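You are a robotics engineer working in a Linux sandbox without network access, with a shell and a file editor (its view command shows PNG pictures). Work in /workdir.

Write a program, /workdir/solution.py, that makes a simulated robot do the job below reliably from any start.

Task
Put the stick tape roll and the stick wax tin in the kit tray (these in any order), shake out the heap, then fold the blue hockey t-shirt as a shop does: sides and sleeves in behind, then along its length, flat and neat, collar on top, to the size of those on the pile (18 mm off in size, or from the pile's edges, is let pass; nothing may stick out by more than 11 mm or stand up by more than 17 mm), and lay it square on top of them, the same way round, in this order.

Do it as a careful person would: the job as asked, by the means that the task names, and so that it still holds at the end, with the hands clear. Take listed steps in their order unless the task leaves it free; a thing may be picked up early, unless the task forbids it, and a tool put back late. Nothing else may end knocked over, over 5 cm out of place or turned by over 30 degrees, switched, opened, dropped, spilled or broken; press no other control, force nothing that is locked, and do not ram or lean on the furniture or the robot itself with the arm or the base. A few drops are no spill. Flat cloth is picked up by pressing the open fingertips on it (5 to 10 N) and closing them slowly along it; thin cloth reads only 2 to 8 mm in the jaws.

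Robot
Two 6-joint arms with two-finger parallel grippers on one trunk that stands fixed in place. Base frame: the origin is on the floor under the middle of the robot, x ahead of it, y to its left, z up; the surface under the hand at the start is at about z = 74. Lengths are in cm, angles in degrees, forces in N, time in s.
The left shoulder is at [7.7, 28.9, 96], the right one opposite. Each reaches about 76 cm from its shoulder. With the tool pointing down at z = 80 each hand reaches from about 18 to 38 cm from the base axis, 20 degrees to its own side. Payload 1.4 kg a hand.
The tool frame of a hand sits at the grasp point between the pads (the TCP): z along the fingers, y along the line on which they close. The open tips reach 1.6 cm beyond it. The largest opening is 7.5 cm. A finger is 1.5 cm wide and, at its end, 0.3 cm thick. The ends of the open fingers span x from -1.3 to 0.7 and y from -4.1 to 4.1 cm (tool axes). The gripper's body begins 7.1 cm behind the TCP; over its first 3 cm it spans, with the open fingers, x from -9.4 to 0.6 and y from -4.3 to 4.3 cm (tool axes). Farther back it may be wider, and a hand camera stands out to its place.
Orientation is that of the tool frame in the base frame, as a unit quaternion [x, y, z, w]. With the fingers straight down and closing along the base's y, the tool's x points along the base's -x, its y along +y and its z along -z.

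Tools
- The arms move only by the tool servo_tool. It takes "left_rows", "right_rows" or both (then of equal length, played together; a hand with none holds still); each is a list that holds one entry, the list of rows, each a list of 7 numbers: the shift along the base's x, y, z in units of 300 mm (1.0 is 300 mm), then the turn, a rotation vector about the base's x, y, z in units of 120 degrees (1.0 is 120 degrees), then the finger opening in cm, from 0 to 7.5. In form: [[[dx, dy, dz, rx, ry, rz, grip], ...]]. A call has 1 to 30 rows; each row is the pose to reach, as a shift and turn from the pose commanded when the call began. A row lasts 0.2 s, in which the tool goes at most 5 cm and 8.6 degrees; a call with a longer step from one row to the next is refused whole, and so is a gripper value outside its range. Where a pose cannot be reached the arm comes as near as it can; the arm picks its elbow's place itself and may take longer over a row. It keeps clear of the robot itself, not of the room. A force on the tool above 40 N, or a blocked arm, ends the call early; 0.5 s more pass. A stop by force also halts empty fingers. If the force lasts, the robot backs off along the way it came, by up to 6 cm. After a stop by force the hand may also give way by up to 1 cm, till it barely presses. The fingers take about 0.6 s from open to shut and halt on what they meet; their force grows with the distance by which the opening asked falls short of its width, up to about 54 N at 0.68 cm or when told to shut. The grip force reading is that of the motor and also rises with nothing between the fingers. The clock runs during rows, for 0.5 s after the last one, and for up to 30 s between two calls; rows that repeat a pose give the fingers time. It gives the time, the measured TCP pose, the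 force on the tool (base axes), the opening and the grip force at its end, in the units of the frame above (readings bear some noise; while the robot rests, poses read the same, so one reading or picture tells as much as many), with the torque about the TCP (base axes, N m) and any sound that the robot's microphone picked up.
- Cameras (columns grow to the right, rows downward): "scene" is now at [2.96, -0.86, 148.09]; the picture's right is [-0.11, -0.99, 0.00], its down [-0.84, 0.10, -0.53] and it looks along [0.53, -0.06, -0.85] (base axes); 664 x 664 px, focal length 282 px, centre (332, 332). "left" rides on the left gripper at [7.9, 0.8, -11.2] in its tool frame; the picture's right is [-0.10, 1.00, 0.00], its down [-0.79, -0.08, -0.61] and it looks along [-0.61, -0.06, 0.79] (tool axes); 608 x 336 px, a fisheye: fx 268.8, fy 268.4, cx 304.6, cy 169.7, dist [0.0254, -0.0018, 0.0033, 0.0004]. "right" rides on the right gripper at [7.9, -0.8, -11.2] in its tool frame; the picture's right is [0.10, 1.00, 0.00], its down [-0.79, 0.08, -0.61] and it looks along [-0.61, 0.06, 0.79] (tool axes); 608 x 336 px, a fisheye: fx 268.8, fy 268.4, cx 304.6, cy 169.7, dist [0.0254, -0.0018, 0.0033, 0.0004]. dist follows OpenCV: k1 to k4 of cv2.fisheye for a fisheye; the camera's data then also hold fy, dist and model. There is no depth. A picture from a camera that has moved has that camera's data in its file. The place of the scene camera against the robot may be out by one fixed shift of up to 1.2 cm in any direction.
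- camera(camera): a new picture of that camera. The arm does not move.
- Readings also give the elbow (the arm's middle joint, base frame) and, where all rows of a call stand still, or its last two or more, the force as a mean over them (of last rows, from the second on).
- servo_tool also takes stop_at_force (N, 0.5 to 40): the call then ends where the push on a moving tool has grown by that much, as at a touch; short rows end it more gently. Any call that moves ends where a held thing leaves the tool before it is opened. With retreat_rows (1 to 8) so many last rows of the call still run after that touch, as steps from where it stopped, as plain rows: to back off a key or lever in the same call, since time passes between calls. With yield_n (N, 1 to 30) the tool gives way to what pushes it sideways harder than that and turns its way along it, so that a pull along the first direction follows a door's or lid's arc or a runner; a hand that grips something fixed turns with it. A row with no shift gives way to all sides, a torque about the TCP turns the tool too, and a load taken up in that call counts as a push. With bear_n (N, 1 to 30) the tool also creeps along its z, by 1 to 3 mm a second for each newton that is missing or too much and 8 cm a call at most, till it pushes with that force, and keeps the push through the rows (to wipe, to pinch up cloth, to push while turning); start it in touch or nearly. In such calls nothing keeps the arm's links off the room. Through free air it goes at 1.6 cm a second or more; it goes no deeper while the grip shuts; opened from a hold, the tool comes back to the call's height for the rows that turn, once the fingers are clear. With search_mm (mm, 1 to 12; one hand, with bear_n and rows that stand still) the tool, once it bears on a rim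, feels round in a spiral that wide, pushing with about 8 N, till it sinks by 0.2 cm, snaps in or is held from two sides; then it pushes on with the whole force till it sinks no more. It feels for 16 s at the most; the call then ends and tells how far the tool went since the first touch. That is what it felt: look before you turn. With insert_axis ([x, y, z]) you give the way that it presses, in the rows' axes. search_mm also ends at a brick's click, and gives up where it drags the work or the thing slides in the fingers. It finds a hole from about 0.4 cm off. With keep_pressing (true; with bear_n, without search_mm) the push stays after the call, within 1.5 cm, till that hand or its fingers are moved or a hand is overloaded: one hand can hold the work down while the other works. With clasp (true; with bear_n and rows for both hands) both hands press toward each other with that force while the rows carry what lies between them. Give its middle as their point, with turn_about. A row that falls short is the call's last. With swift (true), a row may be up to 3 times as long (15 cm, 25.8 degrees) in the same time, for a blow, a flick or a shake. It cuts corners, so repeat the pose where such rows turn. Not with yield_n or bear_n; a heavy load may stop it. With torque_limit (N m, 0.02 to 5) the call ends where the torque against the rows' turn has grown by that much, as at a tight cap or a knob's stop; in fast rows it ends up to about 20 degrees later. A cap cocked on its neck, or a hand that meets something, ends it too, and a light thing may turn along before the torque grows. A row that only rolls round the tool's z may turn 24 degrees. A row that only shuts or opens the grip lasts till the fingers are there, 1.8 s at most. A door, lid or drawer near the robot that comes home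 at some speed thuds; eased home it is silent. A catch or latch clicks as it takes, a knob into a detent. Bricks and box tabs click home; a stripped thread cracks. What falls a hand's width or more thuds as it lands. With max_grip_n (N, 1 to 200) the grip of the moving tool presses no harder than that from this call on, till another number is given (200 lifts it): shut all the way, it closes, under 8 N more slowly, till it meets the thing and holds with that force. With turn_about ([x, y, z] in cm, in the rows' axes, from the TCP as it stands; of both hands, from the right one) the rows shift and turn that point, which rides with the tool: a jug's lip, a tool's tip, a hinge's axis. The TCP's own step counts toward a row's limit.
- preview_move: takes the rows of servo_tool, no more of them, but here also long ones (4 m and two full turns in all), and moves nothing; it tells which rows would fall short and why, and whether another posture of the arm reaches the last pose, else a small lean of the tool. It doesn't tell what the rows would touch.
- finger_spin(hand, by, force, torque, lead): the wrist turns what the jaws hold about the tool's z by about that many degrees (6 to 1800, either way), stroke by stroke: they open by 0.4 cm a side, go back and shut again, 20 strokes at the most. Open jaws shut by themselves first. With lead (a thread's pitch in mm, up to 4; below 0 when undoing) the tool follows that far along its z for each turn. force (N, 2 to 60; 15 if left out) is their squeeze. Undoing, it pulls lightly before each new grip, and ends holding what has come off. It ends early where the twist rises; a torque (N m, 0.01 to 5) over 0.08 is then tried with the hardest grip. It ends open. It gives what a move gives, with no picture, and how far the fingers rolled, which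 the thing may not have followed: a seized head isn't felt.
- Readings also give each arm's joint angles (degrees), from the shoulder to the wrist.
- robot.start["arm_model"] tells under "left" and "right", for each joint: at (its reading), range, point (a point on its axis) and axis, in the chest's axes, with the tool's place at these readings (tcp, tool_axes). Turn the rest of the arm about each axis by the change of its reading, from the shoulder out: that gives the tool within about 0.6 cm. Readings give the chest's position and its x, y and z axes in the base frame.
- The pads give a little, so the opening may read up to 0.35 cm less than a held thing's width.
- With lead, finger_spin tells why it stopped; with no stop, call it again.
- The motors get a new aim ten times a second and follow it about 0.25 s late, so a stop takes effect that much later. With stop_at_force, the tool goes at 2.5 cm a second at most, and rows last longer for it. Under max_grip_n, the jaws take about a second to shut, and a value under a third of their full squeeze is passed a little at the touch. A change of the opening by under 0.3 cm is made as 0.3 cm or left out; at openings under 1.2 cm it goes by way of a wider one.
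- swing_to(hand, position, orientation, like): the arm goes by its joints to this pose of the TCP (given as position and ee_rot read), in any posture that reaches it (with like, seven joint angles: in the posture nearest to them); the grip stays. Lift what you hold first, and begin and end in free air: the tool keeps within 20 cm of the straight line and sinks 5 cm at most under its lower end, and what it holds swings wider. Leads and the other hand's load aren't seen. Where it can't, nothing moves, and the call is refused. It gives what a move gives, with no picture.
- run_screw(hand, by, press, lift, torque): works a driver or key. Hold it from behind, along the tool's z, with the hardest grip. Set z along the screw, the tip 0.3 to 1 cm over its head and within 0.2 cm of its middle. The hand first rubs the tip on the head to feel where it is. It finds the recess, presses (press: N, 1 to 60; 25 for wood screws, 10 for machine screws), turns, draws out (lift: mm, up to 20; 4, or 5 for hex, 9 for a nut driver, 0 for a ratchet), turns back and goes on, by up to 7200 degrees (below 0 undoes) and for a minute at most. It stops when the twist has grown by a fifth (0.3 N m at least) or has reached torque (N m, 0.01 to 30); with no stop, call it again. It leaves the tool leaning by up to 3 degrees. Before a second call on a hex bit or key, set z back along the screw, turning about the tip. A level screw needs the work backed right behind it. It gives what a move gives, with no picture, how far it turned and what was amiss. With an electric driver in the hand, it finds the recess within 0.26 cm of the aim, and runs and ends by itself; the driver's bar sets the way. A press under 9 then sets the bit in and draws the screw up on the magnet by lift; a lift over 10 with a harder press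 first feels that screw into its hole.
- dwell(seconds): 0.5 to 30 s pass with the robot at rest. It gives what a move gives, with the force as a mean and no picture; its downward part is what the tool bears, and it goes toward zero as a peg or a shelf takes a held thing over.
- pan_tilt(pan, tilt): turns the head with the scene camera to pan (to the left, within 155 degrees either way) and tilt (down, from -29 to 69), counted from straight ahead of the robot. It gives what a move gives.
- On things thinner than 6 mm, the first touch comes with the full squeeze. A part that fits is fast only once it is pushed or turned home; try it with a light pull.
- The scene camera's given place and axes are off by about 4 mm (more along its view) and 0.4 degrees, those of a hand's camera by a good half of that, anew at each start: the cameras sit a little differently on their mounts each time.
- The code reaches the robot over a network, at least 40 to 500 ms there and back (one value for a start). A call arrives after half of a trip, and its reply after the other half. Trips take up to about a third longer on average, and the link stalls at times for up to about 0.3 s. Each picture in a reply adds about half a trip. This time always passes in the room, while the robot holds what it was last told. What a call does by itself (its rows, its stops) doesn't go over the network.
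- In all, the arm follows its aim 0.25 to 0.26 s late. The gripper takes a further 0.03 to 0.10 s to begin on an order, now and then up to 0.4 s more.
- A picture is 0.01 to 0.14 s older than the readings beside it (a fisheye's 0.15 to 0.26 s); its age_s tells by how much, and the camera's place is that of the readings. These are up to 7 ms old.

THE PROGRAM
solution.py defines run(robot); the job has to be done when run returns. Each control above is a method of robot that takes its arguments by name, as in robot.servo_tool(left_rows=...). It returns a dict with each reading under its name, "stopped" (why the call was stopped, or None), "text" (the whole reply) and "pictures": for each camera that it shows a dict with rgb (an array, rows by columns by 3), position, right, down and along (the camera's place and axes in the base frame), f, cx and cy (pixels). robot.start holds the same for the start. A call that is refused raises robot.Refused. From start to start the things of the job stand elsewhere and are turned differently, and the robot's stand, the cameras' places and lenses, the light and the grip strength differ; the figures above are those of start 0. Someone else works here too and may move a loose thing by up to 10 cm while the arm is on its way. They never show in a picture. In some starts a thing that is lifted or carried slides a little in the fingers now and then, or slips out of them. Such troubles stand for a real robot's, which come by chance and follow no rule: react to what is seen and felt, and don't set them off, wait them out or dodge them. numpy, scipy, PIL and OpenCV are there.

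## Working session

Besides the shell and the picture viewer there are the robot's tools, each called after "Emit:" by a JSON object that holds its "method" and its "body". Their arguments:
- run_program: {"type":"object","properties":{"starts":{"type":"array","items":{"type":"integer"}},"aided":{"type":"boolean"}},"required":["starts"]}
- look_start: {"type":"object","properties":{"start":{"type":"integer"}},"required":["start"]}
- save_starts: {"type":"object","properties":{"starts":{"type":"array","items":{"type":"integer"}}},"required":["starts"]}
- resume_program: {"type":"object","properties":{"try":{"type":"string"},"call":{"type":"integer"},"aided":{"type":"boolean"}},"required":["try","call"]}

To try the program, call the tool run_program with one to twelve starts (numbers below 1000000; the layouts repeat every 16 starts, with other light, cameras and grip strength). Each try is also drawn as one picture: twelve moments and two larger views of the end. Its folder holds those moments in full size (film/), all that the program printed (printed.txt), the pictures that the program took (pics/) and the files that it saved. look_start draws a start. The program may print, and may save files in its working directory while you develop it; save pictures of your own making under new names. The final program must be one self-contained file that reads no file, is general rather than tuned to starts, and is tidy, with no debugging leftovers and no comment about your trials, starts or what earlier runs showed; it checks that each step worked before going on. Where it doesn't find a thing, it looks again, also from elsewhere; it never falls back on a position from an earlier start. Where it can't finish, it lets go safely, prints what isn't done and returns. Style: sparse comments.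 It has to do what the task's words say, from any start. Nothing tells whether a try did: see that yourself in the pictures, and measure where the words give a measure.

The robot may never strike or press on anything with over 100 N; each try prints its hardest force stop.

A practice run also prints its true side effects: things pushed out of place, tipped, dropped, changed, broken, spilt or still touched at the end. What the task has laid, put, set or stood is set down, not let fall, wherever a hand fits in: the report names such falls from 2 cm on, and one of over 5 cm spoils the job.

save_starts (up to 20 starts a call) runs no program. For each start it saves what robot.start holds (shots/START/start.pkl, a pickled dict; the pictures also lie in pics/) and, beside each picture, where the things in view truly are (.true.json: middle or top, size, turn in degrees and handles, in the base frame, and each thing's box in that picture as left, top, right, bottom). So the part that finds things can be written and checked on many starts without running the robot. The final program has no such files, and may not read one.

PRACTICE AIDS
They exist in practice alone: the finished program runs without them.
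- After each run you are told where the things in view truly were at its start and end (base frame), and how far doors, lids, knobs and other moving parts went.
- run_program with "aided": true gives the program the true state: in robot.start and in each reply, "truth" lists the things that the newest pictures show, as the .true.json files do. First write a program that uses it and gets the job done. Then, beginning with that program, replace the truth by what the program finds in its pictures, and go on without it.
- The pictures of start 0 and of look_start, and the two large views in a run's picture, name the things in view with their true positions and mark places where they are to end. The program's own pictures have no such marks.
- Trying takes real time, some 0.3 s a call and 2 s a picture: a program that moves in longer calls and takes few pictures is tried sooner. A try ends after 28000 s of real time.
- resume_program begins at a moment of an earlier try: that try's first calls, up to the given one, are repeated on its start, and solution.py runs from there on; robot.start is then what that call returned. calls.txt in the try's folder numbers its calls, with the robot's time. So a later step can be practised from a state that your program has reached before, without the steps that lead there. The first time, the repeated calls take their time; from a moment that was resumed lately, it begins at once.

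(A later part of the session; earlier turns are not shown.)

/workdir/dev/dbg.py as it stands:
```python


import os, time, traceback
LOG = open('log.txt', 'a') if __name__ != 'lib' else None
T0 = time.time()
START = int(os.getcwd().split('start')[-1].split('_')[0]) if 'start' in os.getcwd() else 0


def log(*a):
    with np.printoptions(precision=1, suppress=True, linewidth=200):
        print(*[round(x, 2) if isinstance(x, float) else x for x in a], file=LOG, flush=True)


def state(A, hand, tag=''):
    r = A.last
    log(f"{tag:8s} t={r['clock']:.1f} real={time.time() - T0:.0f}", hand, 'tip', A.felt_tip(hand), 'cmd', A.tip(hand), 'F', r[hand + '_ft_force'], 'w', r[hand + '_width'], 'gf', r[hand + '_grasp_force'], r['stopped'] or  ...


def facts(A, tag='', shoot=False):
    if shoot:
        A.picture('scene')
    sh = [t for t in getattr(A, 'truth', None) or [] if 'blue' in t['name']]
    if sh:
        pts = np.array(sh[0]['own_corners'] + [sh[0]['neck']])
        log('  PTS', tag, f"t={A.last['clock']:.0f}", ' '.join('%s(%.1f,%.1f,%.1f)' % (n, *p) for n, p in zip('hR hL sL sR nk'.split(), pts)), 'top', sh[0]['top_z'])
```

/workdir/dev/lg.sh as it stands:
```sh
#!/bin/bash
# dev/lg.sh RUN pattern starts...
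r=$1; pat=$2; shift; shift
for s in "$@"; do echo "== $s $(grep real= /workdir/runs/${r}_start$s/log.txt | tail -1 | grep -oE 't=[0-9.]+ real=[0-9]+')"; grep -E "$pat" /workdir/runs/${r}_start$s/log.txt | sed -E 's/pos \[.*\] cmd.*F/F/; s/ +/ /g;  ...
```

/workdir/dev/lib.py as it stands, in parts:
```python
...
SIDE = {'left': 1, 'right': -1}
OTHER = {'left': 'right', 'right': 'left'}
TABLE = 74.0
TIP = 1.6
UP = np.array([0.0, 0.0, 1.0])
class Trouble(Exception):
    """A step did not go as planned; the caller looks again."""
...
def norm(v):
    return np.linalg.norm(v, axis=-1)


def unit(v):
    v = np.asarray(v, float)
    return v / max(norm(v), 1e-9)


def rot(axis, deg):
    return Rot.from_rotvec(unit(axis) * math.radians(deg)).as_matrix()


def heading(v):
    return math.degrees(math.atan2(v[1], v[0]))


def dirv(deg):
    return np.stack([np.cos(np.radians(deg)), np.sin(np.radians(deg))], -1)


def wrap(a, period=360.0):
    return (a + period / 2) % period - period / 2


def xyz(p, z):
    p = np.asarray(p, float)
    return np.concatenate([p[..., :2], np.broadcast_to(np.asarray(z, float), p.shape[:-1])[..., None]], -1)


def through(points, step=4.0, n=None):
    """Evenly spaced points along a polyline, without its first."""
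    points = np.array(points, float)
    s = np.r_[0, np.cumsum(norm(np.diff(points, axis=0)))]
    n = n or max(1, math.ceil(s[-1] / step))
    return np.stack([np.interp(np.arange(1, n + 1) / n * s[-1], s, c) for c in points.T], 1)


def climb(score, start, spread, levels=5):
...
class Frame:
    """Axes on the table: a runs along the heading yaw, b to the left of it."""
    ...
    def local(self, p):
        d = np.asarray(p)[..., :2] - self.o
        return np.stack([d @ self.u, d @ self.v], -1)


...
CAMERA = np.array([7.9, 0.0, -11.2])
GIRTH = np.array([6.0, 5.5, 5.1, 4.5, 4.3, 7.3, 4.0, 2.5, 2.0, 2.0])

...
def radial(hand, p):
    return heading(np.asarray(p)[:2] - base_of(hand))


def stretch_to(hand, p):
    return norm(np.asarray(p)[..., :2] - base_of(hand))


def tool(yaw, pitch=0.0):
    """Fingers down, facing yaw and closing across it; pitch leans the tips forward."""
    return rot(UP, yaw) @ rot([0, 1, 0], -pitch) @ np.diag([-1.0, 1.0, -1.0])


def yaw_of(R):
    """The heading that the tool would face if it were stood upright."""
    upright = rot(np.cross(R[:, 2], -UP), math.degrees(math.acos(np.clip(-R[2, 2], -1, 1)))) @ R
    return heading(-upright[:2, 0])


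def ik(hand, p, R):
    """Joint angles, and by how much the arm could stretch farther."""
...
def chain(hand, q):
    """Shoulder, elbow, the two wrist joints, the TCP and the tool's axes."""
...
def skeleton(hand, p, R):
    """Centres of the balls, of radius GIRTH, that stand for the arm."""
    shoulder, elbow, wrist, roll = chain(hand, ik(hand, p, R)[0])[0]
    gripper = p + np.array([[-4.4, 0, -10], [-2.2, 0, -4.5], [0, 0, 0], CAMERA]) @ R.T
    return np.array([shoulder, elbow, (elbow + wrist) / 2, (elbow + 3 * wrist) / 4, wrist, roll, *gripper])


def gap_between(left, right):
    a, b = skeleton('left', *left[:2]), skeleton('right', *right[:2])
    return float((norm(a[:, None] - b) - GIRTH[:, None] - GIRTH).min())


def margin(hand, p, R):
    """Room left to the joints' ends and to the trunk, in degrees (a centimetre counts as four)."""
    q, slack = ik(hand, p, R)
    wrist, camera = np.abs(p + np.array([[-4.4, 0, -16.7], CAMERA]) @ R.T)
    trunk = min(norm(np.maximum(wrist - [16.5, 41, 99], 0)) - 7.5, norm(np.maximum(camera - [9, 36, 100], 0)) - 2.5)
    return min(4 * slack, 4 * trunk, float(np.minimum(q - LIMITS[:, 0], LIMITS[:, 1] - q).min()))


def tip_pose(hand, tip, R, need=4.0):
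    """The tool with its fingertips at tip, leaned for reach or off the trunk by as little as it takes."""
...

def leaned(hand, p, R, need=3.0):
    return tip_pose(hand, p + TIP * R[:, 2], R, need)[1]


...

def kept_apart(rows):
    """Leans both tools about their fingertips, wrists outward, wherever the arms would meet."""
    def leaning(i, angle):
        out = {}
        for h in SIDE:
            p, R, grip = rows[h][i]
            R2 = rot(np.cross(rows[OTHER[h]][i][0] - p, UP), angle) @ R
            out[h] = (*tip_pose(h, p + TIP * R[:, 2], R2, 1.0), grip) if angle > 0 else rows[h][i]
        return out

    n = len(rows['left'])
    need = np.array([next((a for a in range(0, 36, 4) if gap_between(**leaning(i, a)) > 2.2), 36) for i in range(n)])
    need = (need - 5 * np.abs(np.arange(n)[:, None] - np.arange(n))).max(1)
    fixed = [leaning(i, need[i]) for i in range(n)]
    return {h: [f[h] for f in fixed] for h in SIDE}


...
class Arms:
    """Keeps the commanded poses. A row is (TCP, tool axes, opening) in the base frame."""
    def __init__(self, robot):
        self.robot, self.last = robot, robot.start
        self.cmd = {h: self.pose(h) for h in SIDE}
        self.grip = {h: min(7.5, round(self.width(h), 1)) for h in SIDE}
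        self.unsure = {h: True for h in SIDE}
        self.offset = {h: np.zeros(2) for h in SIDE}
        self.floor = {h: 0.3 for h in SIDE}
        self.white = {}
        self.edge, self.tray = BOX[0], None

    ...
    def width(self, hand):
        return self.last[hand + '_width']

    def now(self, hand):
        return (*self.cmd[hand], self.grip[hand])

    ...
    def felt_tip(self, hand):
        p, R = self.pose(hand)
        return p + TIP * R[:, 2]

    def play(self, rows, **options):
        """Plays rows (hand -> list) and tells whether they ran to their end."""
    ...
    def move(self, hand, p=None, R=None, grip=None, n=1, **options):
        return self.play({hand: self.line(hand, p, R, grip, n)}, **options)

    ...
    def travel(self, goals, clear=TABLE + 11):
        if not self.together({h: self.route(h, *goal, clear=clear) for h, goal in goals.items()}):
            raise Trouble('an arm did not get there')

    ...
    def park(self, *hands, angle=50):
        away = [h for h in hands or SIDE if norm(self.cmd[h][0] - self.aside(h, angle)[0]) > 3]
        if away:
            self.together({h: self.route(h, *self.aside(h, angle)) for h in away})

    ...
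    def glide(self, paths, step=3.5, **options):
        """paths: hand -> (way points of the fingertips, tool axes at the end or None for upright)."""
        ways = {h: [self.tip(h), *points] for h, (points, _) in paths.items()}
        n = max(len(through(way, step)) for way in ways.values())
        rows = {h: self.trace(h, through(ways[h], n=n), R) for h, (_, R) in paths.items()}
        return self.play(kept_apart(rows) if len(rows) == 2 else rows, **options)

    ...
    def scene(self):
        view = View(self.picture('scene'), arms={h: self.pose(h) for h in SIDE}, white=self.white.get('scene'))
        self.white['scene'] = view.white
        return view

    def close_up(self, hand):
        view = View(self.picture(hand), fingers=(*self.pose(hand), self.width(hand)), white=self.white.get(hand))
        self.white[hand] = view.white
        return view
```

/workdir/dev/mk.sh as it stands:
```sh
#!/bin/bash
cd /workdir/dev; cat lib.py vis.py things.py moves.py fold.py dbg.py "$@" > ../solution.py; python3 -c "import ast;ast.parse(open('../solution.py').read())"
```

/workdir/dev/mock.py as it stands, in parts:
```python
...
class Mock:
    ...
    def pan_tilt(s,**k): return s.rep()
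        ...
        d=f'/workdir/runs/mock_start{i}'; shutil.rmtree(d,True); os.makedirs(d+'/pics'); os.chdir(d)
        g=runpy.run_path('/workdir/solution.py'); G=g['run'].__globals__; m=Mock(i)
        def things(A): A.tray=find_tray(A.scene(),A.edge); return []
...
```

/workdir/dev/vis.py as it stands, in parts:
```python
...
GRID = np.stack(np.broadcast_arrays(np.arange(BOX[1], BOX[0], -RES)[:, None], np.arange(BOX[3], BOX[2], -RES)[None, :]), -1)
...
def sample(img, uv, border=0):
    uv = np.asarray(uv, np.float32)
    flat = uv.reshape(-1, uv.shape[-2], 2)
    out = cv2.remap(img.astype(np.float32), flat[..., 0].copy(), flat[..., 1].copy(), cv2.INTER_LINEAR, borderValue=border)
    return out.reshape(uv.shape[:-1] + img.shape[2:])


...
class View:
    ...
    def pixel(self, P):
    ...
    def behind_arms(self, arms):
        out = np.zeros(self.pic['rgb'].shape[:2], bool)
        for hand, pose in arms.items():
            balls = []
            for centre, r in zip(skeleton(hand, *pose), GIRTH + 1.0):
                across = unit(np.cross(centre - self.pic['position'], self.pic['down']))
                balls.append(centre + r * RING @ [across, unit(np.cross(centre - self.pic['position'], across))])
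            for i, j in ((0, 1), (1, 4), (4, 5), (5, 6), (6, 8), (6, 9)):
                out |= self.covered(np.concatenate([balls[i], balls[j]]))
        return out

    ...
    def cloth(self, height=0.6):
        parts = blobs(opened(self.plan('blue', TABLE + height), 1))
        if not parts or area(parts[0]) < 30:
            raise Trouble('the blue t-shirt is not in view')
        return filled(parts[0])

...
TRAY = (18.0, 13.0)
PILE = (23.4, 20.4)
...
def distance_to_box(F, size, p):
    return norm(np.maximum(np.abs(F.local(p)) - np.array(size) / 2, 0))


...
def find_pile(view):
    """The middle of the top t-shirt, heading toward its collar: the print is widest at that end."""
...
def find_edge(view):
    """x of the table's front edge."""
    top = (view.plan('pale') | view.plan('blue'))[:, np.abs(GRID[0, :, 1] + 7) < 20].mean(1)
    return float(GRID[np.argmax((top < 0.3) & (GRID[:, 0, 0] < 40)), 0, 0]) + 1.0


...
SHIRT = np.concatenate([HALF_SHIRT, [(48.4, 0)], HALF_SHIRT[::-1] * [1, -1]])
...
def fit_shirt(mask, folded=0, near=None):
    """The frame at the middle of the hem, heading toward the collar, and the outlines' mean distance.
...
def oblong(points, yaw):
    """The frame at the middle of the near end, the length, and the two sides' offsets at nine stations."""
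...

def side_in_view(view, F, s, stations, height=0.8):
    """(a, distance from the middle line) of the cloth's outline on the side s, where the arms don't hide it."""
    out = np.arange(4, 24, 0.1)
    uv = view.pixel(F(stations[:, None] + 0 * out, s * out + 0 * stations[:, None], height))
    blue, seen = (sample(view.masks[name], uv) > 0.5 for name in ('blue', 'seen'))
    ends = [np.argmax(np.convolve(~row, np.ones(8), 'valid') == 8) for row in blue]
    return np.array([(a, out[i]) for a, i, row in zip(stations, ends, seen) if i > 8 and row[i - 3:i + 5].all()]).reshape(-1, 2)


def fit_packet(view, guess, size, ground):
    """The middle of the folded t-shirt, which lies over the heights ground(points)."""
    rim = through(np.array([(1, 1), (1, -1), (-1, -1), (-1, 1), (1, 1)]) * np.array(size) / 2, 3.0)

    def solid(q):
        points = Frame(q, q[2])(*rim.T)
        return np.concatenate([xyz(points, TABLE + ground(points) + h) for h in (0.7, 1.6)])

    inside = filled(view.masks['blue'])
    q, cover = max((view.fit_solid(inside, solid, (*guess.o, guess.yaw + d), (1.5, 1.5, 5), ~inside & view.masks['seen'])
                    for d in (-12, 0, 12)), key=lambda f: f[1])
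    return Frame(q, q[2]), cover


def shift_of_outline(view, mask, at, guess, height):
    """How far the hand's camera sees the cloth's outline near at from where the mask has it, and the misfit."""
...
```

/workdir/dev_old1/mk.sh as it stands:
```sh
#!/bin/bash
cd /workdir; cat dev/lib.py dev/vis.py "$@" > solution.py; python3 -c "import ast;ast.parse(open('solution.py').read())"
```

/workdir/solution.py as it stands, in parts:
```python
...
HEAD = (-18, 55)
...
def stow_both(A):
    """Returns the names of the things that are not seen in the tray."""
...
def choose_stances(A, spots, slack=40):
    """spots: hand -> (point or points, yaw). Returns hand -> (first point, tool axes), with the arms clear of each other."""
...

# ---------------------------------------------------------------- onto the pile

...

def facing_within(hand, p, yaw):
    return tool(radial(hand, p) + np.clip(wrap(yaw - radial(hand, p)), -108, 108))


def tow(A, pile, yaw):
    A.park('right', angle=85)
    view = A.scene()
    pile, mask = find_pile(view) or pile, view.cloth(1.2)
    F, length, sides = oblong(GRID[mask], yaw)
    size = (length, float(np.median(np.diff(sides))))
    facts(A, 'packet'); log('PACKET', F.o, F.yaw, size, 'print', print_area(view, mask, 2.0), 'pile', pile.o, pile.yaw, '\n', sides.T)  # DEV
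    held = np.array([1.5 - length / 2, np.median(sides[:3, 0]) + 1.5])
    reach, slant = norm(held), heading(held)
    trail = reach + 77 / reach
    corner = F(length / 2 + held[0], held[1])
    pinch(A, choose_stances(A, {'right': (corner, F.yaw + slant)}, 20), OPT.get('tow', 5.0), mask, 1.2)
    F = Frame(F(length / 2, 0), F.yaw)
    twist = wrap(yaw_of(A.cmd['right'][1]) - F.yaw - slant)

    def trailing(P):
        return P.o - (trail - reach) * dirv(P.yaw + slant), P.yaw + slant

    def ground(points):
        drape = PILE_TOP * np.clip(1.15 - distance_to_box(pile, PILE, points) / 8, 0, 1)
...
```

View /workdir/v/a.png

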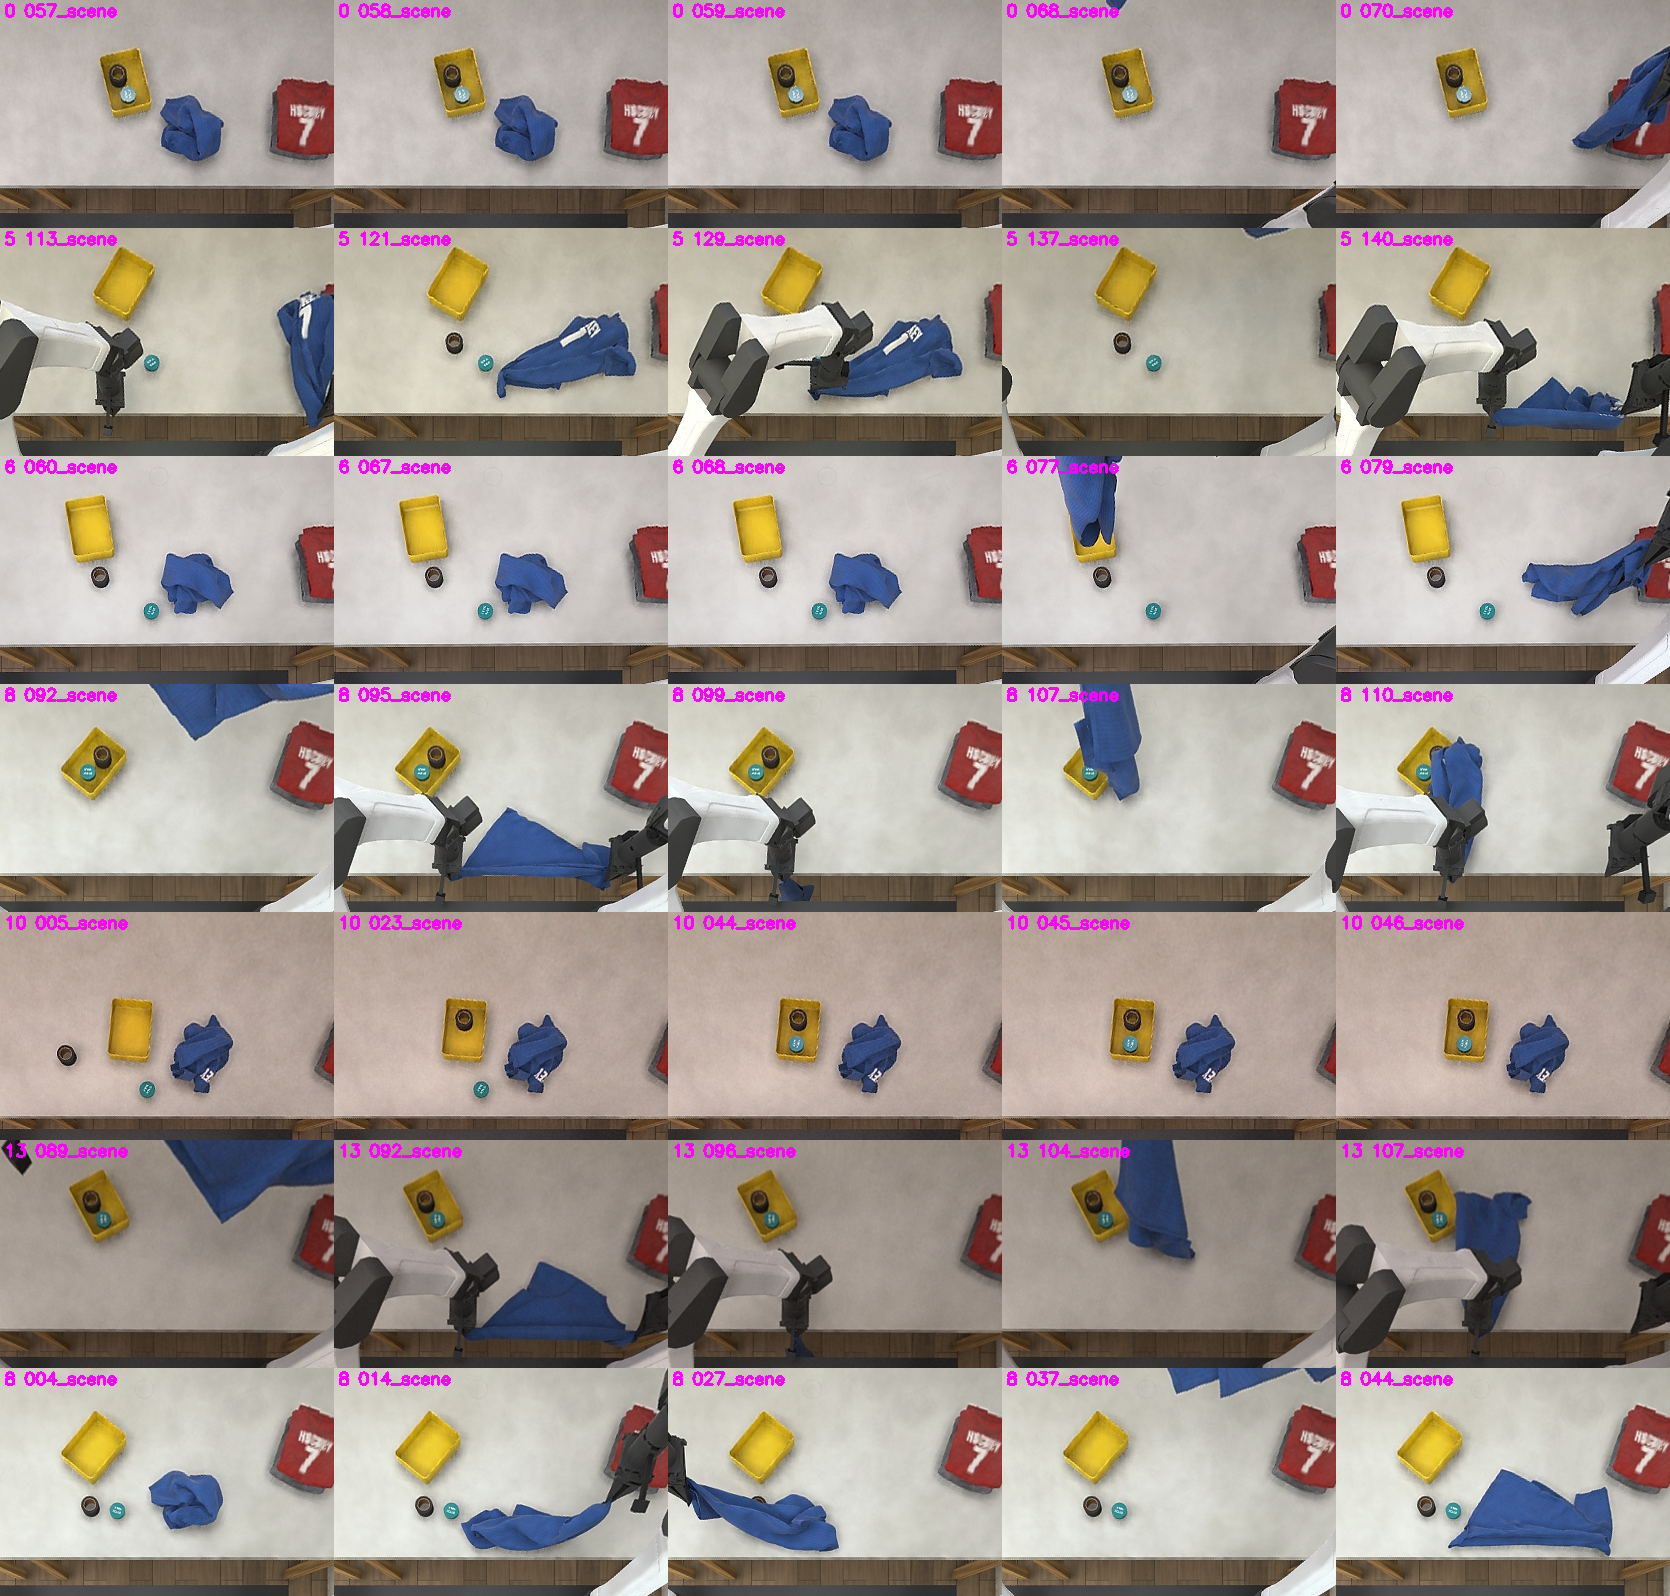

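```bash
cd /workdir; python3 - <<'E'
p='dev/lib.py'; s=open(p).read()
s=s.replace("GIRTH = np.array([6.0, 5.5, 5.1, 4.5, 4.3, 7.3, 4.0, 2.5, 2.0, 2.0])","GIRTH = np.array([6.0, 5.8, 4.6, 4.3, 4.5, 7.3, 4.0, 2.5, 2.0, 2.0, 9.2])")
s=s.replace("""    shoulder, elbow, wrist, roll = chain(hand, ik(hand, p, R)[0])[0]
    gripper = p + np.array([[-4.4, 0, -10], [-2.2, 0, -4.5], [0, 0, 0], CAMERA]) @ R.T
    return np.array([shoulder, elbow, (elbow + wrist) / 2, (elbow + 3 * wrist) / 4, wrist, roll, *gripper])
""","""    q = ik(hand, p, R)[0]
    shoulder, elbow, wrist, roll = chain(hand, q)[0]
    bracket = wrist - 24.5 * rot(xyz(dirv(q[0] + 90), 0), q[1] + q[2]) @ UP
    gripper = p + np.array([[-4.4, 0, -10], [-2.2, 0, -4.5], [0, 0, 0], CAMERA]) @ R.T
    return np.array([shoulder, elbow, (bracket + wrist) / 2, (bracket + 3 * wrist) / 4, wrist, roll, *gripper, bracket])
""")
old=s[s.index("def kept_apart("):s.index("    n = len(rows['left'])")]
new='''def giving_way(hand, p, R, angle):
    """The pose leaned about the fingertips, with the wrist toward the hand's own side."""
    return tip_pose(hand, p + TIP * R[:, 2], rot([1, 0, 0], -SIDE[hand] * angle) @ R, 1.0) if angle > 0 else (p, R)


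def kept_apart(rows):
    """Leans both tools wherever the arms would meet."""
    def leaning(i, angle):
        return {h: (*giving_way(h, *rows[h][i][:2], angle), rows[h][i][2]) for h in SIDE}

'''
s=s.replace(old,new)
s=s.replace('''def leaned(hand, p, R, need=3.0):''','''def facing_within(hand, p, yaw):
    return tool(radial(hand, p) + np.clip(wrap(yaw - radial(hand, p)), -105, 105))


def leaned(hand, p, R, need=3.0):''')
open(p,'w').write(s)

p='dev/vis.py'; s=open(p).read()
s=s.replace("for centre, r in zip(skeleton(hand, *pose), GIRTH + 1.0):","for centre, r in zip(skeleton(hand, *pose), np.minimum(GIRTH, 5.0) + 1.0):")
s=s.replace("for i, j in ((0, 1), (1, 4), (4, 5), (5, 6), (6, 8), (6, 9)):","for i, j in ((0, 1), (1, 4), (10, 4), (4, 5), (5, 6), (6, 8), (6, 9)):")
old=s[s.index("def side_in_view("):s.index("def fit_packet(")]
new='''def cloth_ends(view, starts, way, height, far):
    """How far the cloth goes from each start along the direction way; nan where its outline is not in view."""
    out = np.arange(-4, far, 0.1)
    uv = view.pixel(xyz(starts[:, None] + out[:, None] * way, TABLE + height))
    blue, seen = (sample(view.masks[name], uv) > 0.5 for name in ('blue', 'seen'))
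    ends = len(out) - np.argmax(blue[:, ::-1], 1)
    return np.array([out[i] if 5 < i < len(out) - 6 and row[i - 3:i + 6].all() else np.nan for i, row in zip(ends, seen)])


def middling(values, least=2):
    values = values[~np.isnan(values)]
    return float(np.median(values)) if len(values) >= least else None


'''
s=s.replace(old,new)
open(p,'w').write(s)
E
cat > dev/moves.py <<'E'


# ---------------------------------------------------------------- handling cloth

HOVER = 2.8
OPENING = 2.6
PITCHES = (0, 6, -6, 12, -12, 18, -18, 24, 29, 33, 37, 40, 43)


def can_stand(A, hand, p, R, spare=0.0):
    """Whether the fingertips can come down at p, and spare cm farther out."""
    at = xyz(p + A.offset[hand], TABLE) - TIP * R[:, 2]
    camera = at + R @ CAMERA
    if A.tray and camera[2] < TABLE + 7 and distance_to_box(A.tray, TRAY, camera) < 3.5:
        return False
    return all(margin(hand, at + d, R) >= 2.5 for d in (xyz(spare * dirv(radial(hand, at)), 0), HOVER * UP))


def stance(A, hand, points, yaw, slack=40):
    """Cost and tool axes for the fingertips to stand level at the points, closing across the line of yaw or nearly."""
    points, found = np.reshape(points, (-1, 2)), [(math.inf, None)]
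    for off in range(-slack, slack + 1, 10):
        for facing in (yaw + off, yaw + off + 180):
            turned = abs(wrap(facing - radial(hand, points.mean(0))))
            for pitch, spare in ((pitch, spare) for spare in (2.0, 0.7) for pitch in PITCHES if turned < 112):
                R = tool(facing, pitch)
                if all(can_stand(A, hand, p, R, spare) for p in points):
                    gap = min(gap_between(**{hand: (xyz(p + A.offset[hand], TABLE) - TIP * R[:, 2], R), OTHER[hand]: A.cmd[OTHER[hand]]})
                              for p in points)
                    cost = abs(off) * min(1, 45 / slack) ** 2 + 0.8 * abs(pitch) + 0.1 * turned - 15 * spare + 20 * max(3 - gap, 0)
                    found.append((cost, R))
                    break
    return min(found, key=lambda f: f[0])


def pitch_of(R):
    return math.degrees(math.asin(R[:2, 2] @ dirv(yaw_of(R))))


def sight(A, hand, p, R, mask, height):
    """Learns how far from the scene camera's places the hand finds the cloth. A low view tells little about distance."""
    shift, misfit = shift_of_outline(A.close_up(hand), mask, p, A.offset[hand], height + A.floor[hand])
    log('  outline', hand, 'at', p, 'was', A.offset[hand], 'now', shift, 'misfit', misfit, 'pitch', pitch_of(R), 'yaw', yaw_of(R))  # DEV
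    if misfit > 0.9 or norm(shift) > 6:
        raise Trouble('the t-shirt is not where it was')
    facing = dirv(yaw_of(R))
    A.offset[hand] = shift + facing * (facing @ (A.offset[hand] - shift)) * np.clip((pitch_of(R) - 10) / 45, 0, 0.65)


def touch(A, hand, p, R, opening, mask=None, thick=0.3, force=6):
    """Sets the open fingertips on the cloth; with a mask, the hand's camera corrects the place first."""
    if R is None:
        raise Trouble('the cloth is out of reach')
    over = xyz(p + A.offset[hand], TABLE + thick + HOVER) - TIP * R[:, 2]
    if norm(over - A.cmd[hand][0]) < 6:
        A.move(hand, over, R, opening, n=2)
    else:
        A.travel({hand: (over, R, opening)}, clear=TABLE + 10)
    if mask is not None:
        sight(A, hand, p, R, mask, thick)
    steeper = (tool(yaw_of(R), pitch) for pitch in np.arange(pitch_of(R), 47, 2))
    R = next((R2 for R2 in steeper if can_stand(A, hand, p, R2, 1.2)), R)
    aim = xyz(p + A.offset[hand] - 1.8 * R[:2, 2], TABLE + A.floor[hand] + 0.6)
    low = A.tip(hand) + aim - A.felt_tip(hand) - TIP * R[:, 2]
    before = A.last[hand + '_ft_force'][2]
    A.play({hand: [(low + lift * UP, R, opening) for lift in (1.2 + thick, 0.6, 0)]})
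    for _ in range(3):
        A.play({hand: [A.now(hand)] * 4}, bear_n=force)
        if A.last[hand + '_ft_force'][2] - before > 0.4 * force:
            break
    A.floor[hand] = float(np.clip(A.felt_tip(hand)[2] - TABLE - 0.2, -0.3, 1.2))
    state(A, hand, 'touch'); log('    off aim', (A.felt_tip(hand) - aim))  # DEV


def holds(A, hand):
    return A.grip[hand] == 0 and 0.03 < A.width(hand) < 2.5


def pinch(A, hand, p, yaw, inward, mask, opening=OPENING, slack=40, thick=0.3):
    """Pinches the cloth at p, farther inward and wider after a miss. Returns the point that the inner finger took."""
    usual = A.offset[hand]
    for miss in range(3):
        R = stance(A, hand, p, yaw, slack)[1]
        touch(A, hand, p, R, opening, mask, thick, 6 + miss)
        at, R = A.cmd[hand]
        openings = [*np.arange(opening - 0.6, 1.25, -0.6), 0, 0]
        A.play({hand: [(at + 0.02 * (-1) ** i * UP, R, g) for i, g in enumerate(openings)]}, bear_n=6 + miss)
        if A.width(hand) > 1.2:
            A.move(hand, grip=0, n=3)
        state(A, hand, 'closed')  # DEV
        if holds(A, hand):
            A.offset[hand] = (A.offset[hand] + usual) / 2
            return p + R[:2, 1] * np.sign(R[:2, 1] @ inward) * opening / 2
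        A.move(hand, grip=opening)
        p, opening = p + 0.6 * unit(inward), opening + 0.6
    raise Trouble('the cloth does not come up in the fingers')


def make_way(A, hand, shift=(0, 0)):
    """Raises what the hand holds a little and leans the wrist out of the other arm's way."""
    p, R = A.cmd[hand]
    A.move(hand, *giving_way(hand, p + xyz(shift, 2.0), tool(yaw_of(R)), 28), n=3)


def check_hold(A, hands):
    if not all(holds(A, h) for h in hands):
        raise Trouble('the cloth has slipped from the fingers')


def carry(A, paths, step=3.5):
    if not A.glide(paths, step):
        if max(norm(A.felt_tip(h) - points[-1]) for h, (points, _) in paths.items()) > 2.5:
            raise Trouble('the move with the cloth was cut short')
    check_hold(A, paths)


def nudge(A, shifts, step=1.5):
    carry(A, {h: ([A.tip(h) + shift], A.cmd[h][1]) for h, shift in shifts.items()}, step)


def to_height(A, hand, height):
    return UP * (TABLE + A.floor[hand] + height - A.felt_tip(hand)[2])


def let_go(A, onward, opening=2.5):
    """Opens, strokes on along the given shifts to uncurl the cloth's end, and lifts."""
    rows = {}
    for h, shift in onward.items():
        tip, R = A.tip(h), A.cmd[h][1]
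        way = [tip + xyz(shift, 0) * k + UP * z for k, z in ((0.5, 0.1), (1, 0.4), (1.2, 3), (1.2, 7))]
        rows[h] = [(*A.cmd[h], opening)] + [(*tip_pose(h, p, R, 1.0), opening) for p in way]
    A.play(kept_apart(rows) if len(rows) == 2 else rows)


def slide(A, start, end):
    """Presses on the folded cloth at start and draws it over the table to end."""
    options = {h: stance(A, h, through([start, start, end], n=3).tolist() + [start], heading(end - start), 30) for h in SIDE}
    hand = min(options, key=lambda h: options[h][0])
    touch(A, hand, start, options[hand][1], 7.0, force=4)
    at, R = A.cmd[hand]
    A.play({hand: [(at + xyz(shift, 0), R, 7.0) for shift in through([(0, 0), end - start + 1.5 * unit(end - start)], 1.8)]}, bear_n=4)
    state(A, hand, 'slid'); log('    wanted', end + A.offset[hand])  # DEV
    A.play({hand: [(*tip_pose(hand, A.tip(hand) + z * UP, R, 1.0), 7.0) for z in (2, 6)]})
    A.park()
E
cat > dev/fold.py <<'E'


# ---------------------------------------------------------------- folding

HALF = {'left': 9.7, 'right': 10.4}
HELD = {'left': (1.6, 15.4), 'right': (33.8, 21.9)}
SHOULDER = 47.4


def beyond(value, limit):
    return np.maximum(value - limit, 0)


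def strain(hand, points, height=0.0):
    """How awkward it is for the fingertips to be at the points."""
    points = np.reshape(points, (-1, 2))
    far = stretch_to(hand, points)
    over = beyond(far, 58 + min(height, 9))
    return float((over + 0.5 * over ** 2 + 3 * beyond(21 + 0.4 * np.clip(far - 44, 0, 16), points[:, 0])).sum())


def crowding(box, size, points, room):
    return 0.0 if box is None else 6 * float(beyond(room, distance_to_box(box, size, points).min()))


def side_cost(A, G, s):
    """For taking up the side s of the t-shirt at G: the left hand has the hem corner, the right the cuff."""
    hem, cuff = G(1.5, s * 16.7), G(33.2, s * 23.1)
    return (strain('left', hem) + strain('right', cuff, 1.5) + 6 * beyond(A.edge + 1.5, min(hem[0], cuff[0]))
            + crowding(A.tray, TRAY, np.array([hem, cuff]), 5) + crowding(A.pile, PILE, np.array([hem, cuff]), 5))


def turned_in_cost(A, G, s):
    return sum(strain(h, G(a, s * (2 * HALF[h] - b - 1.5)), 3) for h, (a, b) in HELD.items())


def shoulder_pull(A, G):
    """How far the strip at G has to slide toward its hem for both hands to reach its shoulders, and at what cost."""
    def cost(pull):
        hem = G(-pull, np.array([-10, 10]))[:, 0]
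        return (sum(strain(h, G(SHOULDER - 1 - pull, s * 9.5), -1) for h, s in SIDE.items())
                + beyond(A.edge - 13, hem.mean()) ** 1.5 + 0.15 * pull)

    pull = min(range(0, 45, 2), key=cost)
    return pull, cost(pull)


def strip_cost(A, G):
    pull, awkward = shoulder_pull(A, G)
    rim = np.concatenate([G(np.arange(-pull, 52, 3.0), b) for b in (-10.4, 10.4)])
    return awkward + crowding(A.tray, TRAY, rim, 2.5) + crowding(A.pile, PILE, rim, 2.5)


def best_frame(cost, starts):
    def score(q):
        return -cost(Frame(q, q[2]))

    q, value = max((climb(score, q, (2, 3, 4), 3) for q in sorted(starts, key=score)[-3:]), key=lambda f: f[1])
    return Frame(q, q[2]), -value


def place_for_folding(A, F):
    """Where to draw the open t-shirt by its left side, so that all the folds are within reach."""
    def cost(G):
        return (strain('right', G(33.8, 19.5), 9) + turned_in_cost(A, G, 1) + side_cost(A, G, -1) + turned_in_cost(A, G, -1)
                + strip_cost(A, G) + 6 * beyond(A.edge + 0.5, G(0, 10)[0]) + 0.1 * norm(G.o - F.o) + 0.1 * abs(G.yaw - F.yaw))

    return best_frame(cost, [(A.edge + x, y, yaw) for x in (2, 5, 8) for y in range(-16, 5, 4) for yaw in (-16, -8, 0)])


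def make_room(A, F, mask):
    """Draws the open t-shirt to the right if its left cuff is out of reach."""
    def cost(G):
        return side_cost(A, G, 1) + 0.4 * norm(G.o - F.o) + crowding(A.pile, PILE, G(*SHIRT.T), 1.5)

    G = min((Frame(F(-back, -right), F.yaw) for right in range(14) for back in range(right // 3 + 1)), key=cost)
    log('room', G.o - F.o, cost(F), cost(G))  # DEV
    if cost(F) - cost(G) < 6:
        return False
    way = unit(F.local(G.o))
    pinch(A, 'right', F(25.3 - 16.7 * way[0] / way[1], -16.7), F.yaw, F.v, mask)
    carry(A, {'right': ([A.tip('right') + xyz((G.o - F.o) * k, 1.2) for k in (0.2, 1)], A.cmd['right'][1])}, 1.5)
    let_go(A, {'right': -2 * F.v})
    return True


def take_side(A, F, mask, s):
    """Returns the points of the t-shirt that the hands hold, as (a, distance from the middle line)."""
    cuff = Frame(F(32.6, s * 24.23), F.yaw + s * 28)
    held = {'left': pinch(A, 'left', F(1.5, s * 16.7), F.yaw + s * 20, F.u - 2 * s * F.v, mask)}
    make_way(A, 'left', -s * F.v)
    held['right'] = pinch(A, 'right', cuff(0, -s * 1.3), cuff.yaw, -s * cuff.v, mask)
    return {h: F.local(p) * [1, s] for h, p in held.items()}


def turn_in(A, G, s, held, start, aim):
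    """Folds the held side over, the hands' cameras telling how wide the flap is. start: hand -> way points so far."""
    paths = {}
    for (h, (a, b)), crest, slant in zip(held.items(), (5.0, 8.5), (OPT.get('slant', 15), 28)):
        end = G(a + 0.4, s * (2 * aim[h] - b + 2.7), 2.6 + A.floor[h]) + xyz(A.offset[h], 0)
        first = start[h][-1]
        arch = [xyz(first + (end - first) * t, max(TABLE + A.floor[h] + crest * k, first[2] * (t < 0.6)))
                for t, k in ((0.1, 0.5), (0.28, 0.9), (0.5, 1), (0.78, 0.72))]
        paths[h] = ([*arch, end], facing_within(h, end, G.yaw - s * slant))
    carry(A, paths, 3.0)
    facts(A, 'held', True)  # DEV
    for look in range(2):
        shifts = {}
        for h, (a, b) in held.items():
            view, tip, z = A.close_up(h), A.felt_tip(h)[:2], 0.6 + A.floor[h]
            flap = middling(cloth_ends(view, tip + np.arange(-5, 4.1)[:, None] * G.u, s * G.v, z, 17))
            wide = 0.75 * (look == 0) if flap is None else b - 1.5 - flap - aim[h]
            if h == 'left':
                hem = middling(cloth_ends(view, tip - s * np.arange(2.5, 6)[:, None] * G.v, -G.u, z - 0.3, 8))
                along = 0.0 if hem is None else np.clip(a + 0.4 - hem, -3, 3)
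            log('  flap', h, 'held', a, b, 'flap', flap, 'wide', wide, 'hem', hem)  # DEV
            shifts[h] = xyz(along * G.u - s * G.v * np.clip(1.8 * wide, -3, 6), 0) + to_height(A, h, 2.0)
        if look and max(map(norm, shifts.values())) < 1.0:
            break
        nudge(A, shifts)
    let_go(A, {h: -OPT.get('brush', 2.5) * s * G.v for h in SIDE})
    for h in SIDE: A.close_up(h)  # DEV
    A.park()


def fold_side(A, F, mask, s, aim, G=None):
    """Turns in the side s, after drawing the t-shirt by it from F to G."""
    held = take_side(A, F, mask, s)
    if G is not None:
        ends = {h: G(a, s * (b - 0.3 * z), z) + xyz(A.offset[h], 0) for (h, (a, b)), z in zip(held.items(), (4.0, 7.0))}
        carry(A, {h: ([xyz(0.8 * A.tip(h) + 0.2 * end, end[2]), end], tool(G.yaw)) for h, end in ends.items()}, 2.0)
        facts(A, 'drawn', True)  # DEV
    turn_in(A, G or F, s, held, {h: [A.tip(h)] for h in SIDE}, aim)


def look_at_shirt(A, folded=0, near=None):
    A.park()
    view = A.scene()
    mask = view.cloth(0.4)
    F, misfit = fit_shirt(mask, folded, near)
    facts(A, 'shirt'); log('FIT', folded, F.o, F.yaw, misfit)  # DEV
    return view, mask, F


def second_aim(view, F, s):
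    """Half widths for the second fold that make up for the first, which is on the side s."""
    aim = {}
    for h, stations in zip(SIDE, (np.arange(1.5, 12), np.arange(28.0, 44))):
        first = middling(cloth_ends(view, F(stations, 0 * stations), s * F.v, 0.8, 22))
        aim[h] = HALF[h] + (0 if first is None else np.clip(HALF[h] - first, -1.2, 1.2))
    log('   first', cloth_ends(view, F(np.arange(1.5, 48, 3), np.zeros(16)), s * F.v, 0.8, 22), aim)  # DEV
    return aim


def fold_sides(A):
    view, mask, F = look_at_shirt(A)
    if make_room(A, F, mask):
        view, mask, F = look_at_shirt(A)
    G, cost = place_for_folding(A, F)
    log('place', G.o, G.yaw, cost, shoulder_pull(A, G))  # DEV
    fold_side(A, F, mask, 1, HALF, G)
    view, mask, F = look_at_shirt(A, 1, G.yaw)
    fold_side(A, F, mask, -1, second_aim(view, F, 1))
    return F


def look_at_strip(A, yaw):
    mask = A.scene().cloth(0.9)
    points = GRID[mask]
    if points[:, 0].min() < A.edge + 1 and abs(yaw) < 60:
        F = Frame(points.mean(0), yaw)
        points = points[F.local(points)[:, 0] > F.local(points[points[:, 0] < A.edge + 1])[:, 0].max() + 1]
    F, length, sides = oblong(points, yaw)
    facts(A, 'strip'); log('STRIP', F.o, F.yaw, length, '\n', sides.T, np.diff(sides).T)  # DEV
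    return mask, Frame(F(length - 48.6, 0), F.yaw)


def fold_length(A, F):
    for _ in range(3):
        mask, F = look_at_strip(A, F.yaw)
        pull = shoulder_pull(A, F)[0]
        log('pull', pull)  # DEV
        if pull < 3:
            break
        a = next(a for a in range(6, 60) if F(a - pull, 0)[0] > max(A.edge + 2.5, 24))
        slide(A, F(a, 0), F(a - pull, 0))
    points = GRID[mask]
    for h, s in SIDE.items():
        out = dirv(F.yaw + s * 58)
        pinch(A, h, points[np.argsort(points @ out)[-6:]].mean(0) - OPT.get('inset', 1.6) * out, F.yaw - s * 32, -out, mask, OPT.get('corner', 3.0), 20, 0.9)
    held = {h: F.local(A.felt_tip(h) - xyz(A.offset[h], 0)) for h in SIDE}
    span = (held['left'][1] - held['right'][1]) / 2 - 0.2
    mid = (held['left'][1] + held['right'][1]) / 2

    def cost(draw):
        return (sum(strain(h, F(draw + 30.5, mid + s * span), 9) + strain(h, F(draw - 0.5, mid + s * span), -8) for h, s in SIDE.items())
                + 3 * beyond(A.edge + 3, F(draw, 0)[0]) + 0.05 * draw)

    draw = min(range(2, 36), key=cost)

    def over(G, way):
        return {h: ([G(a, s * span, z + A.floor[h]) + xyz(A.offset[h], 0) for a, z in way],
                    facing_within(h, G(way[-1][0], s * span), G.yaw - s * OPT.get('face', 85))) for h, s in SIDE.items()}

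    H = Frame(F(draw, mid), F.yaw)
    carry(A, over(H, [(held['left'][0] - draw, 5), (30.5, 15), (30.5, 24)]), 2.5)
    points = GRID[A.scene().cloth()]
    a = H.local(points)[:, 0]
    seen, _, sides = oblong(points[a < a.min() + 16], F.yaw)
    facts(A, 'ahead'); log('HEM', 'draw', draw, H.o, seen.o, seen.yaw, 'span', span, '\n', sides.T)  # DEV
    if abs(seen.yaw - F.yaw) < 12 and norm(seen.o - H.o) < 8:
        H = Frame(seen.o, (seen.yaw + F.yaw) / 2)
    turns = np.radians(np.arange(88, 166, 13))
    carry(A, over(H, np.c_[23.6 + 19.8 * np.cos(turns), 1.5 + 19.3 * np.sin(turns)]))
    facts(A, 'over', True)  # DEV
    for look in range(2):
        to_hem, to_side = {}, []
        for h, s in SIDE.items():
            view, tip, z = A.close_up(h), A.felt_tip(h)[:2], 0.6 + A.floor[h]
            hem = middling(cloth_ends(view, tip - s * np.arange(0.0, 4)[:, None] * H.v, -H.u, z, 12))
            to_hem[h] = H.local(tip - A.offset[h])[0] if hem is None else hem
            to_side.append(middling(cloth_ends(view, tip - (to_hem[h] - np.arange(0.7, 3, 0.5))[:, None] * H.u, s * H.v, z, 6)))
            log('  sights', h, hem, to_side[-1], H.local(tip - A.offset[h]))  # DEV
        sideways = 0.0 if None in to_side else np.clip((to_side[0] - to_side[1]) / 2, -2.5, 2.5)
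        if look: break  # DEV
        nudge(A, {h: xyz(H.u * (2.2 - to_hem[h]) + H.v * sideways, 0) + to_height(A, h, 2.6) for h in SIDE})
    facts(A, 'down', True)  # DEV
    let_go(A, {h: -OPT.get('brush', 2.5) * H.u for h in SIDE})
    for h in SIDE: A.close_up(h)  # DEV
    A.park()
    return H.yaw + 180
E
python3 - <<'E'
s=open('/workdir/solution.py').read()
import subprocess
old=open('/workdir/runs/012_start2/solution.py').read()
t=old[old.index("# ---------------------------------------------------------------- onto the pile"):old.index("import os, time, traceback")].rstrip()+'\n'
t=t[:t.index("def facing_within")]+t[t.index("def tow("):]
t=t.replace("def tow(A, pile, yaw):","def tow(A, yaw):").replace("pile, mask = find_pile(view) or pile, view.cloth(1.2)","pile, mask = find_pile(view) or A.pile, view.cloth(1.2)")
t=t.replace("pinch(A, choose_stances(A, {'right': (corner, F.yaw + slant)}, 20), OPT.get('tow', 5.0), mask, 1.2)","pinch(A, 'right', corner, F.yaw + slant, -dirv(F.yaw + slant), mask, OPT.get('tow', 5.0), 20, 1.2)")
open('/workdir/dev/tow.py','w').write('\n\n'+t)
E
sed -i 's/moves.py fold.py dbg.py/moves.py fold.py tow.py dbg.py/' dev/mk.sh
sed -i 's/self.edge, self.tray = BOX\[0\], None/self.edge, self.tray, self.pile = BOX[0], None, None/' dev/lib.py
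cat > dev/e8.py <<'E'


OPT = {2: dict(face=85, brush=2.5, lift=5.5),
       11: dict(face=60, brush=2.5, lift=5.5),
       1: dict(face=85, brush=1.5, lift=7),
       12: dict(face=85, brush=2.5, lift=5.5, corner=3.6, inset=1.9)}.get(START % 16, {})


def run(robot):
    A = Arms(robot)
    try:
        A.park(angle=85)
        robot.pan_tilt(pan=HEAD[0], tilt=HEAD[1])
        view = A.scene()
        A.edge, A.pile = find_edge(view), find_pile(view)
        log('edge', A.edge, OPT)
        log('left out', stow_both(A))
        tow(A, fold_length(A, fold_sides(A)))
    except Exception:
        log(traceback.format_exc())
        facts(A, 'fail', True)
E
dev/mk.sh e8.py; time python3 dev/mock.py 1 2 3 4 7 9 11 12 15 2>&1 | grep -v 'right camera low' | awk '{k=$2$3} k!=p||/start/{print} {p=k}' | cut -c1-150;  W=200 dev/lg.sh mock '!|Error|Trouble|REFUSED|room|place|pull|HEM' 1 2 3 4 7 9 11 12 15
```

```text
start 1 time 138 real 13
start 2 time 34 real 4
start 3 time 47 real 5
start 4 time 47 real 5
start 7 time 47 real 5
start 9 time 47 real 5
start 11 time 36 real 4
start 12 time 47 real 5
start 15 time 35 real 4
== 1 t=128.6 real=13
room [0. 0.] 0.0 0.0
place [27.5 -8. ] -8.0 17.25 (20, np.float64(10.68))
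pull 20
pull 0
HEM draw 21 [ 26.5 -12.7] [ 25.6 -14. ] -2.35 span 9.36 
== 2 t=23.2 real=3
room [ 0. -3.] 2.86 1.2
place [23.2 -6.5] 5.0 3.71 (12, np.float64(1.79))
 raise Trouble('the cloth is out of reach')
<run_path>.Trouble: the cloth is out of reach
== 3 t=35.0 real=3
room [-1.1 -5. ] 9.33 2.18
place [24.2 -8. ] 3.0 4.96 (14, np.float64(2.1))
 raise Trouble('the cloth is out of reach')
<run_path>.Trouble: the cloth is out of reach
== 4 t=34.8 real=3
room [-2.2 -5.9] 17.7 2.53
place [24.5 -7. ] 2.0 4.72 (14, np.float64(2.11))
 raise Trouble('the cloth is out of reach')
<run_path>.Trouble: the cloth is out of reach
== 7 t=36.0 real=4
room [-2.3 -8.9] 42.53 6.07
place [25.2 -7. ] 3.0 6.31 (14, np.float64(2.39))
 raise Trouble('the cloth is out of reach')
<run_path>.Trouble: the cloth is out of reach
== 9 t=35.0 real=3
room [-2.5 -6.9] 23.98 3.35
place [24.8 -7.8] 3.0 5.22 (14, np.float64(2.27))
 raise Trouble('the cloth is out of reach')
<run_path>.Trouble: the cloth is out of reach
== 11 t=23.0 real=3
room [-0.1 -3. ] 2.49 1.2
place [24.5 -8. ] 3.0 4.62 (14, np.float64(2.15))
 raise Trouble('the cloth is out of reach')
<run_path>.Trouble: the cloth is out of reach
== 12 t=35.0 real=3
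room [-2.2 -5.9] 31.55 2.53
place [25.2 -8. ] 0.0 6.1 (16, np.float64(3.03))
 raise Trouble('the cloth is out of reach')
<run_path>.Trouble: the cloth is out of reach
== 15 t=22.8 real=3
room [0. 0.] 1.93 1.93
place [26. -8.] -2.0 7.14 (18, np.float64(2.69))
 raise Trouble('the cloth is out of reach')
<run_path>.Trouble: the cloth is out of reach
real	0m51.646s
user	0m51.054s
sys	0m0.865s
```

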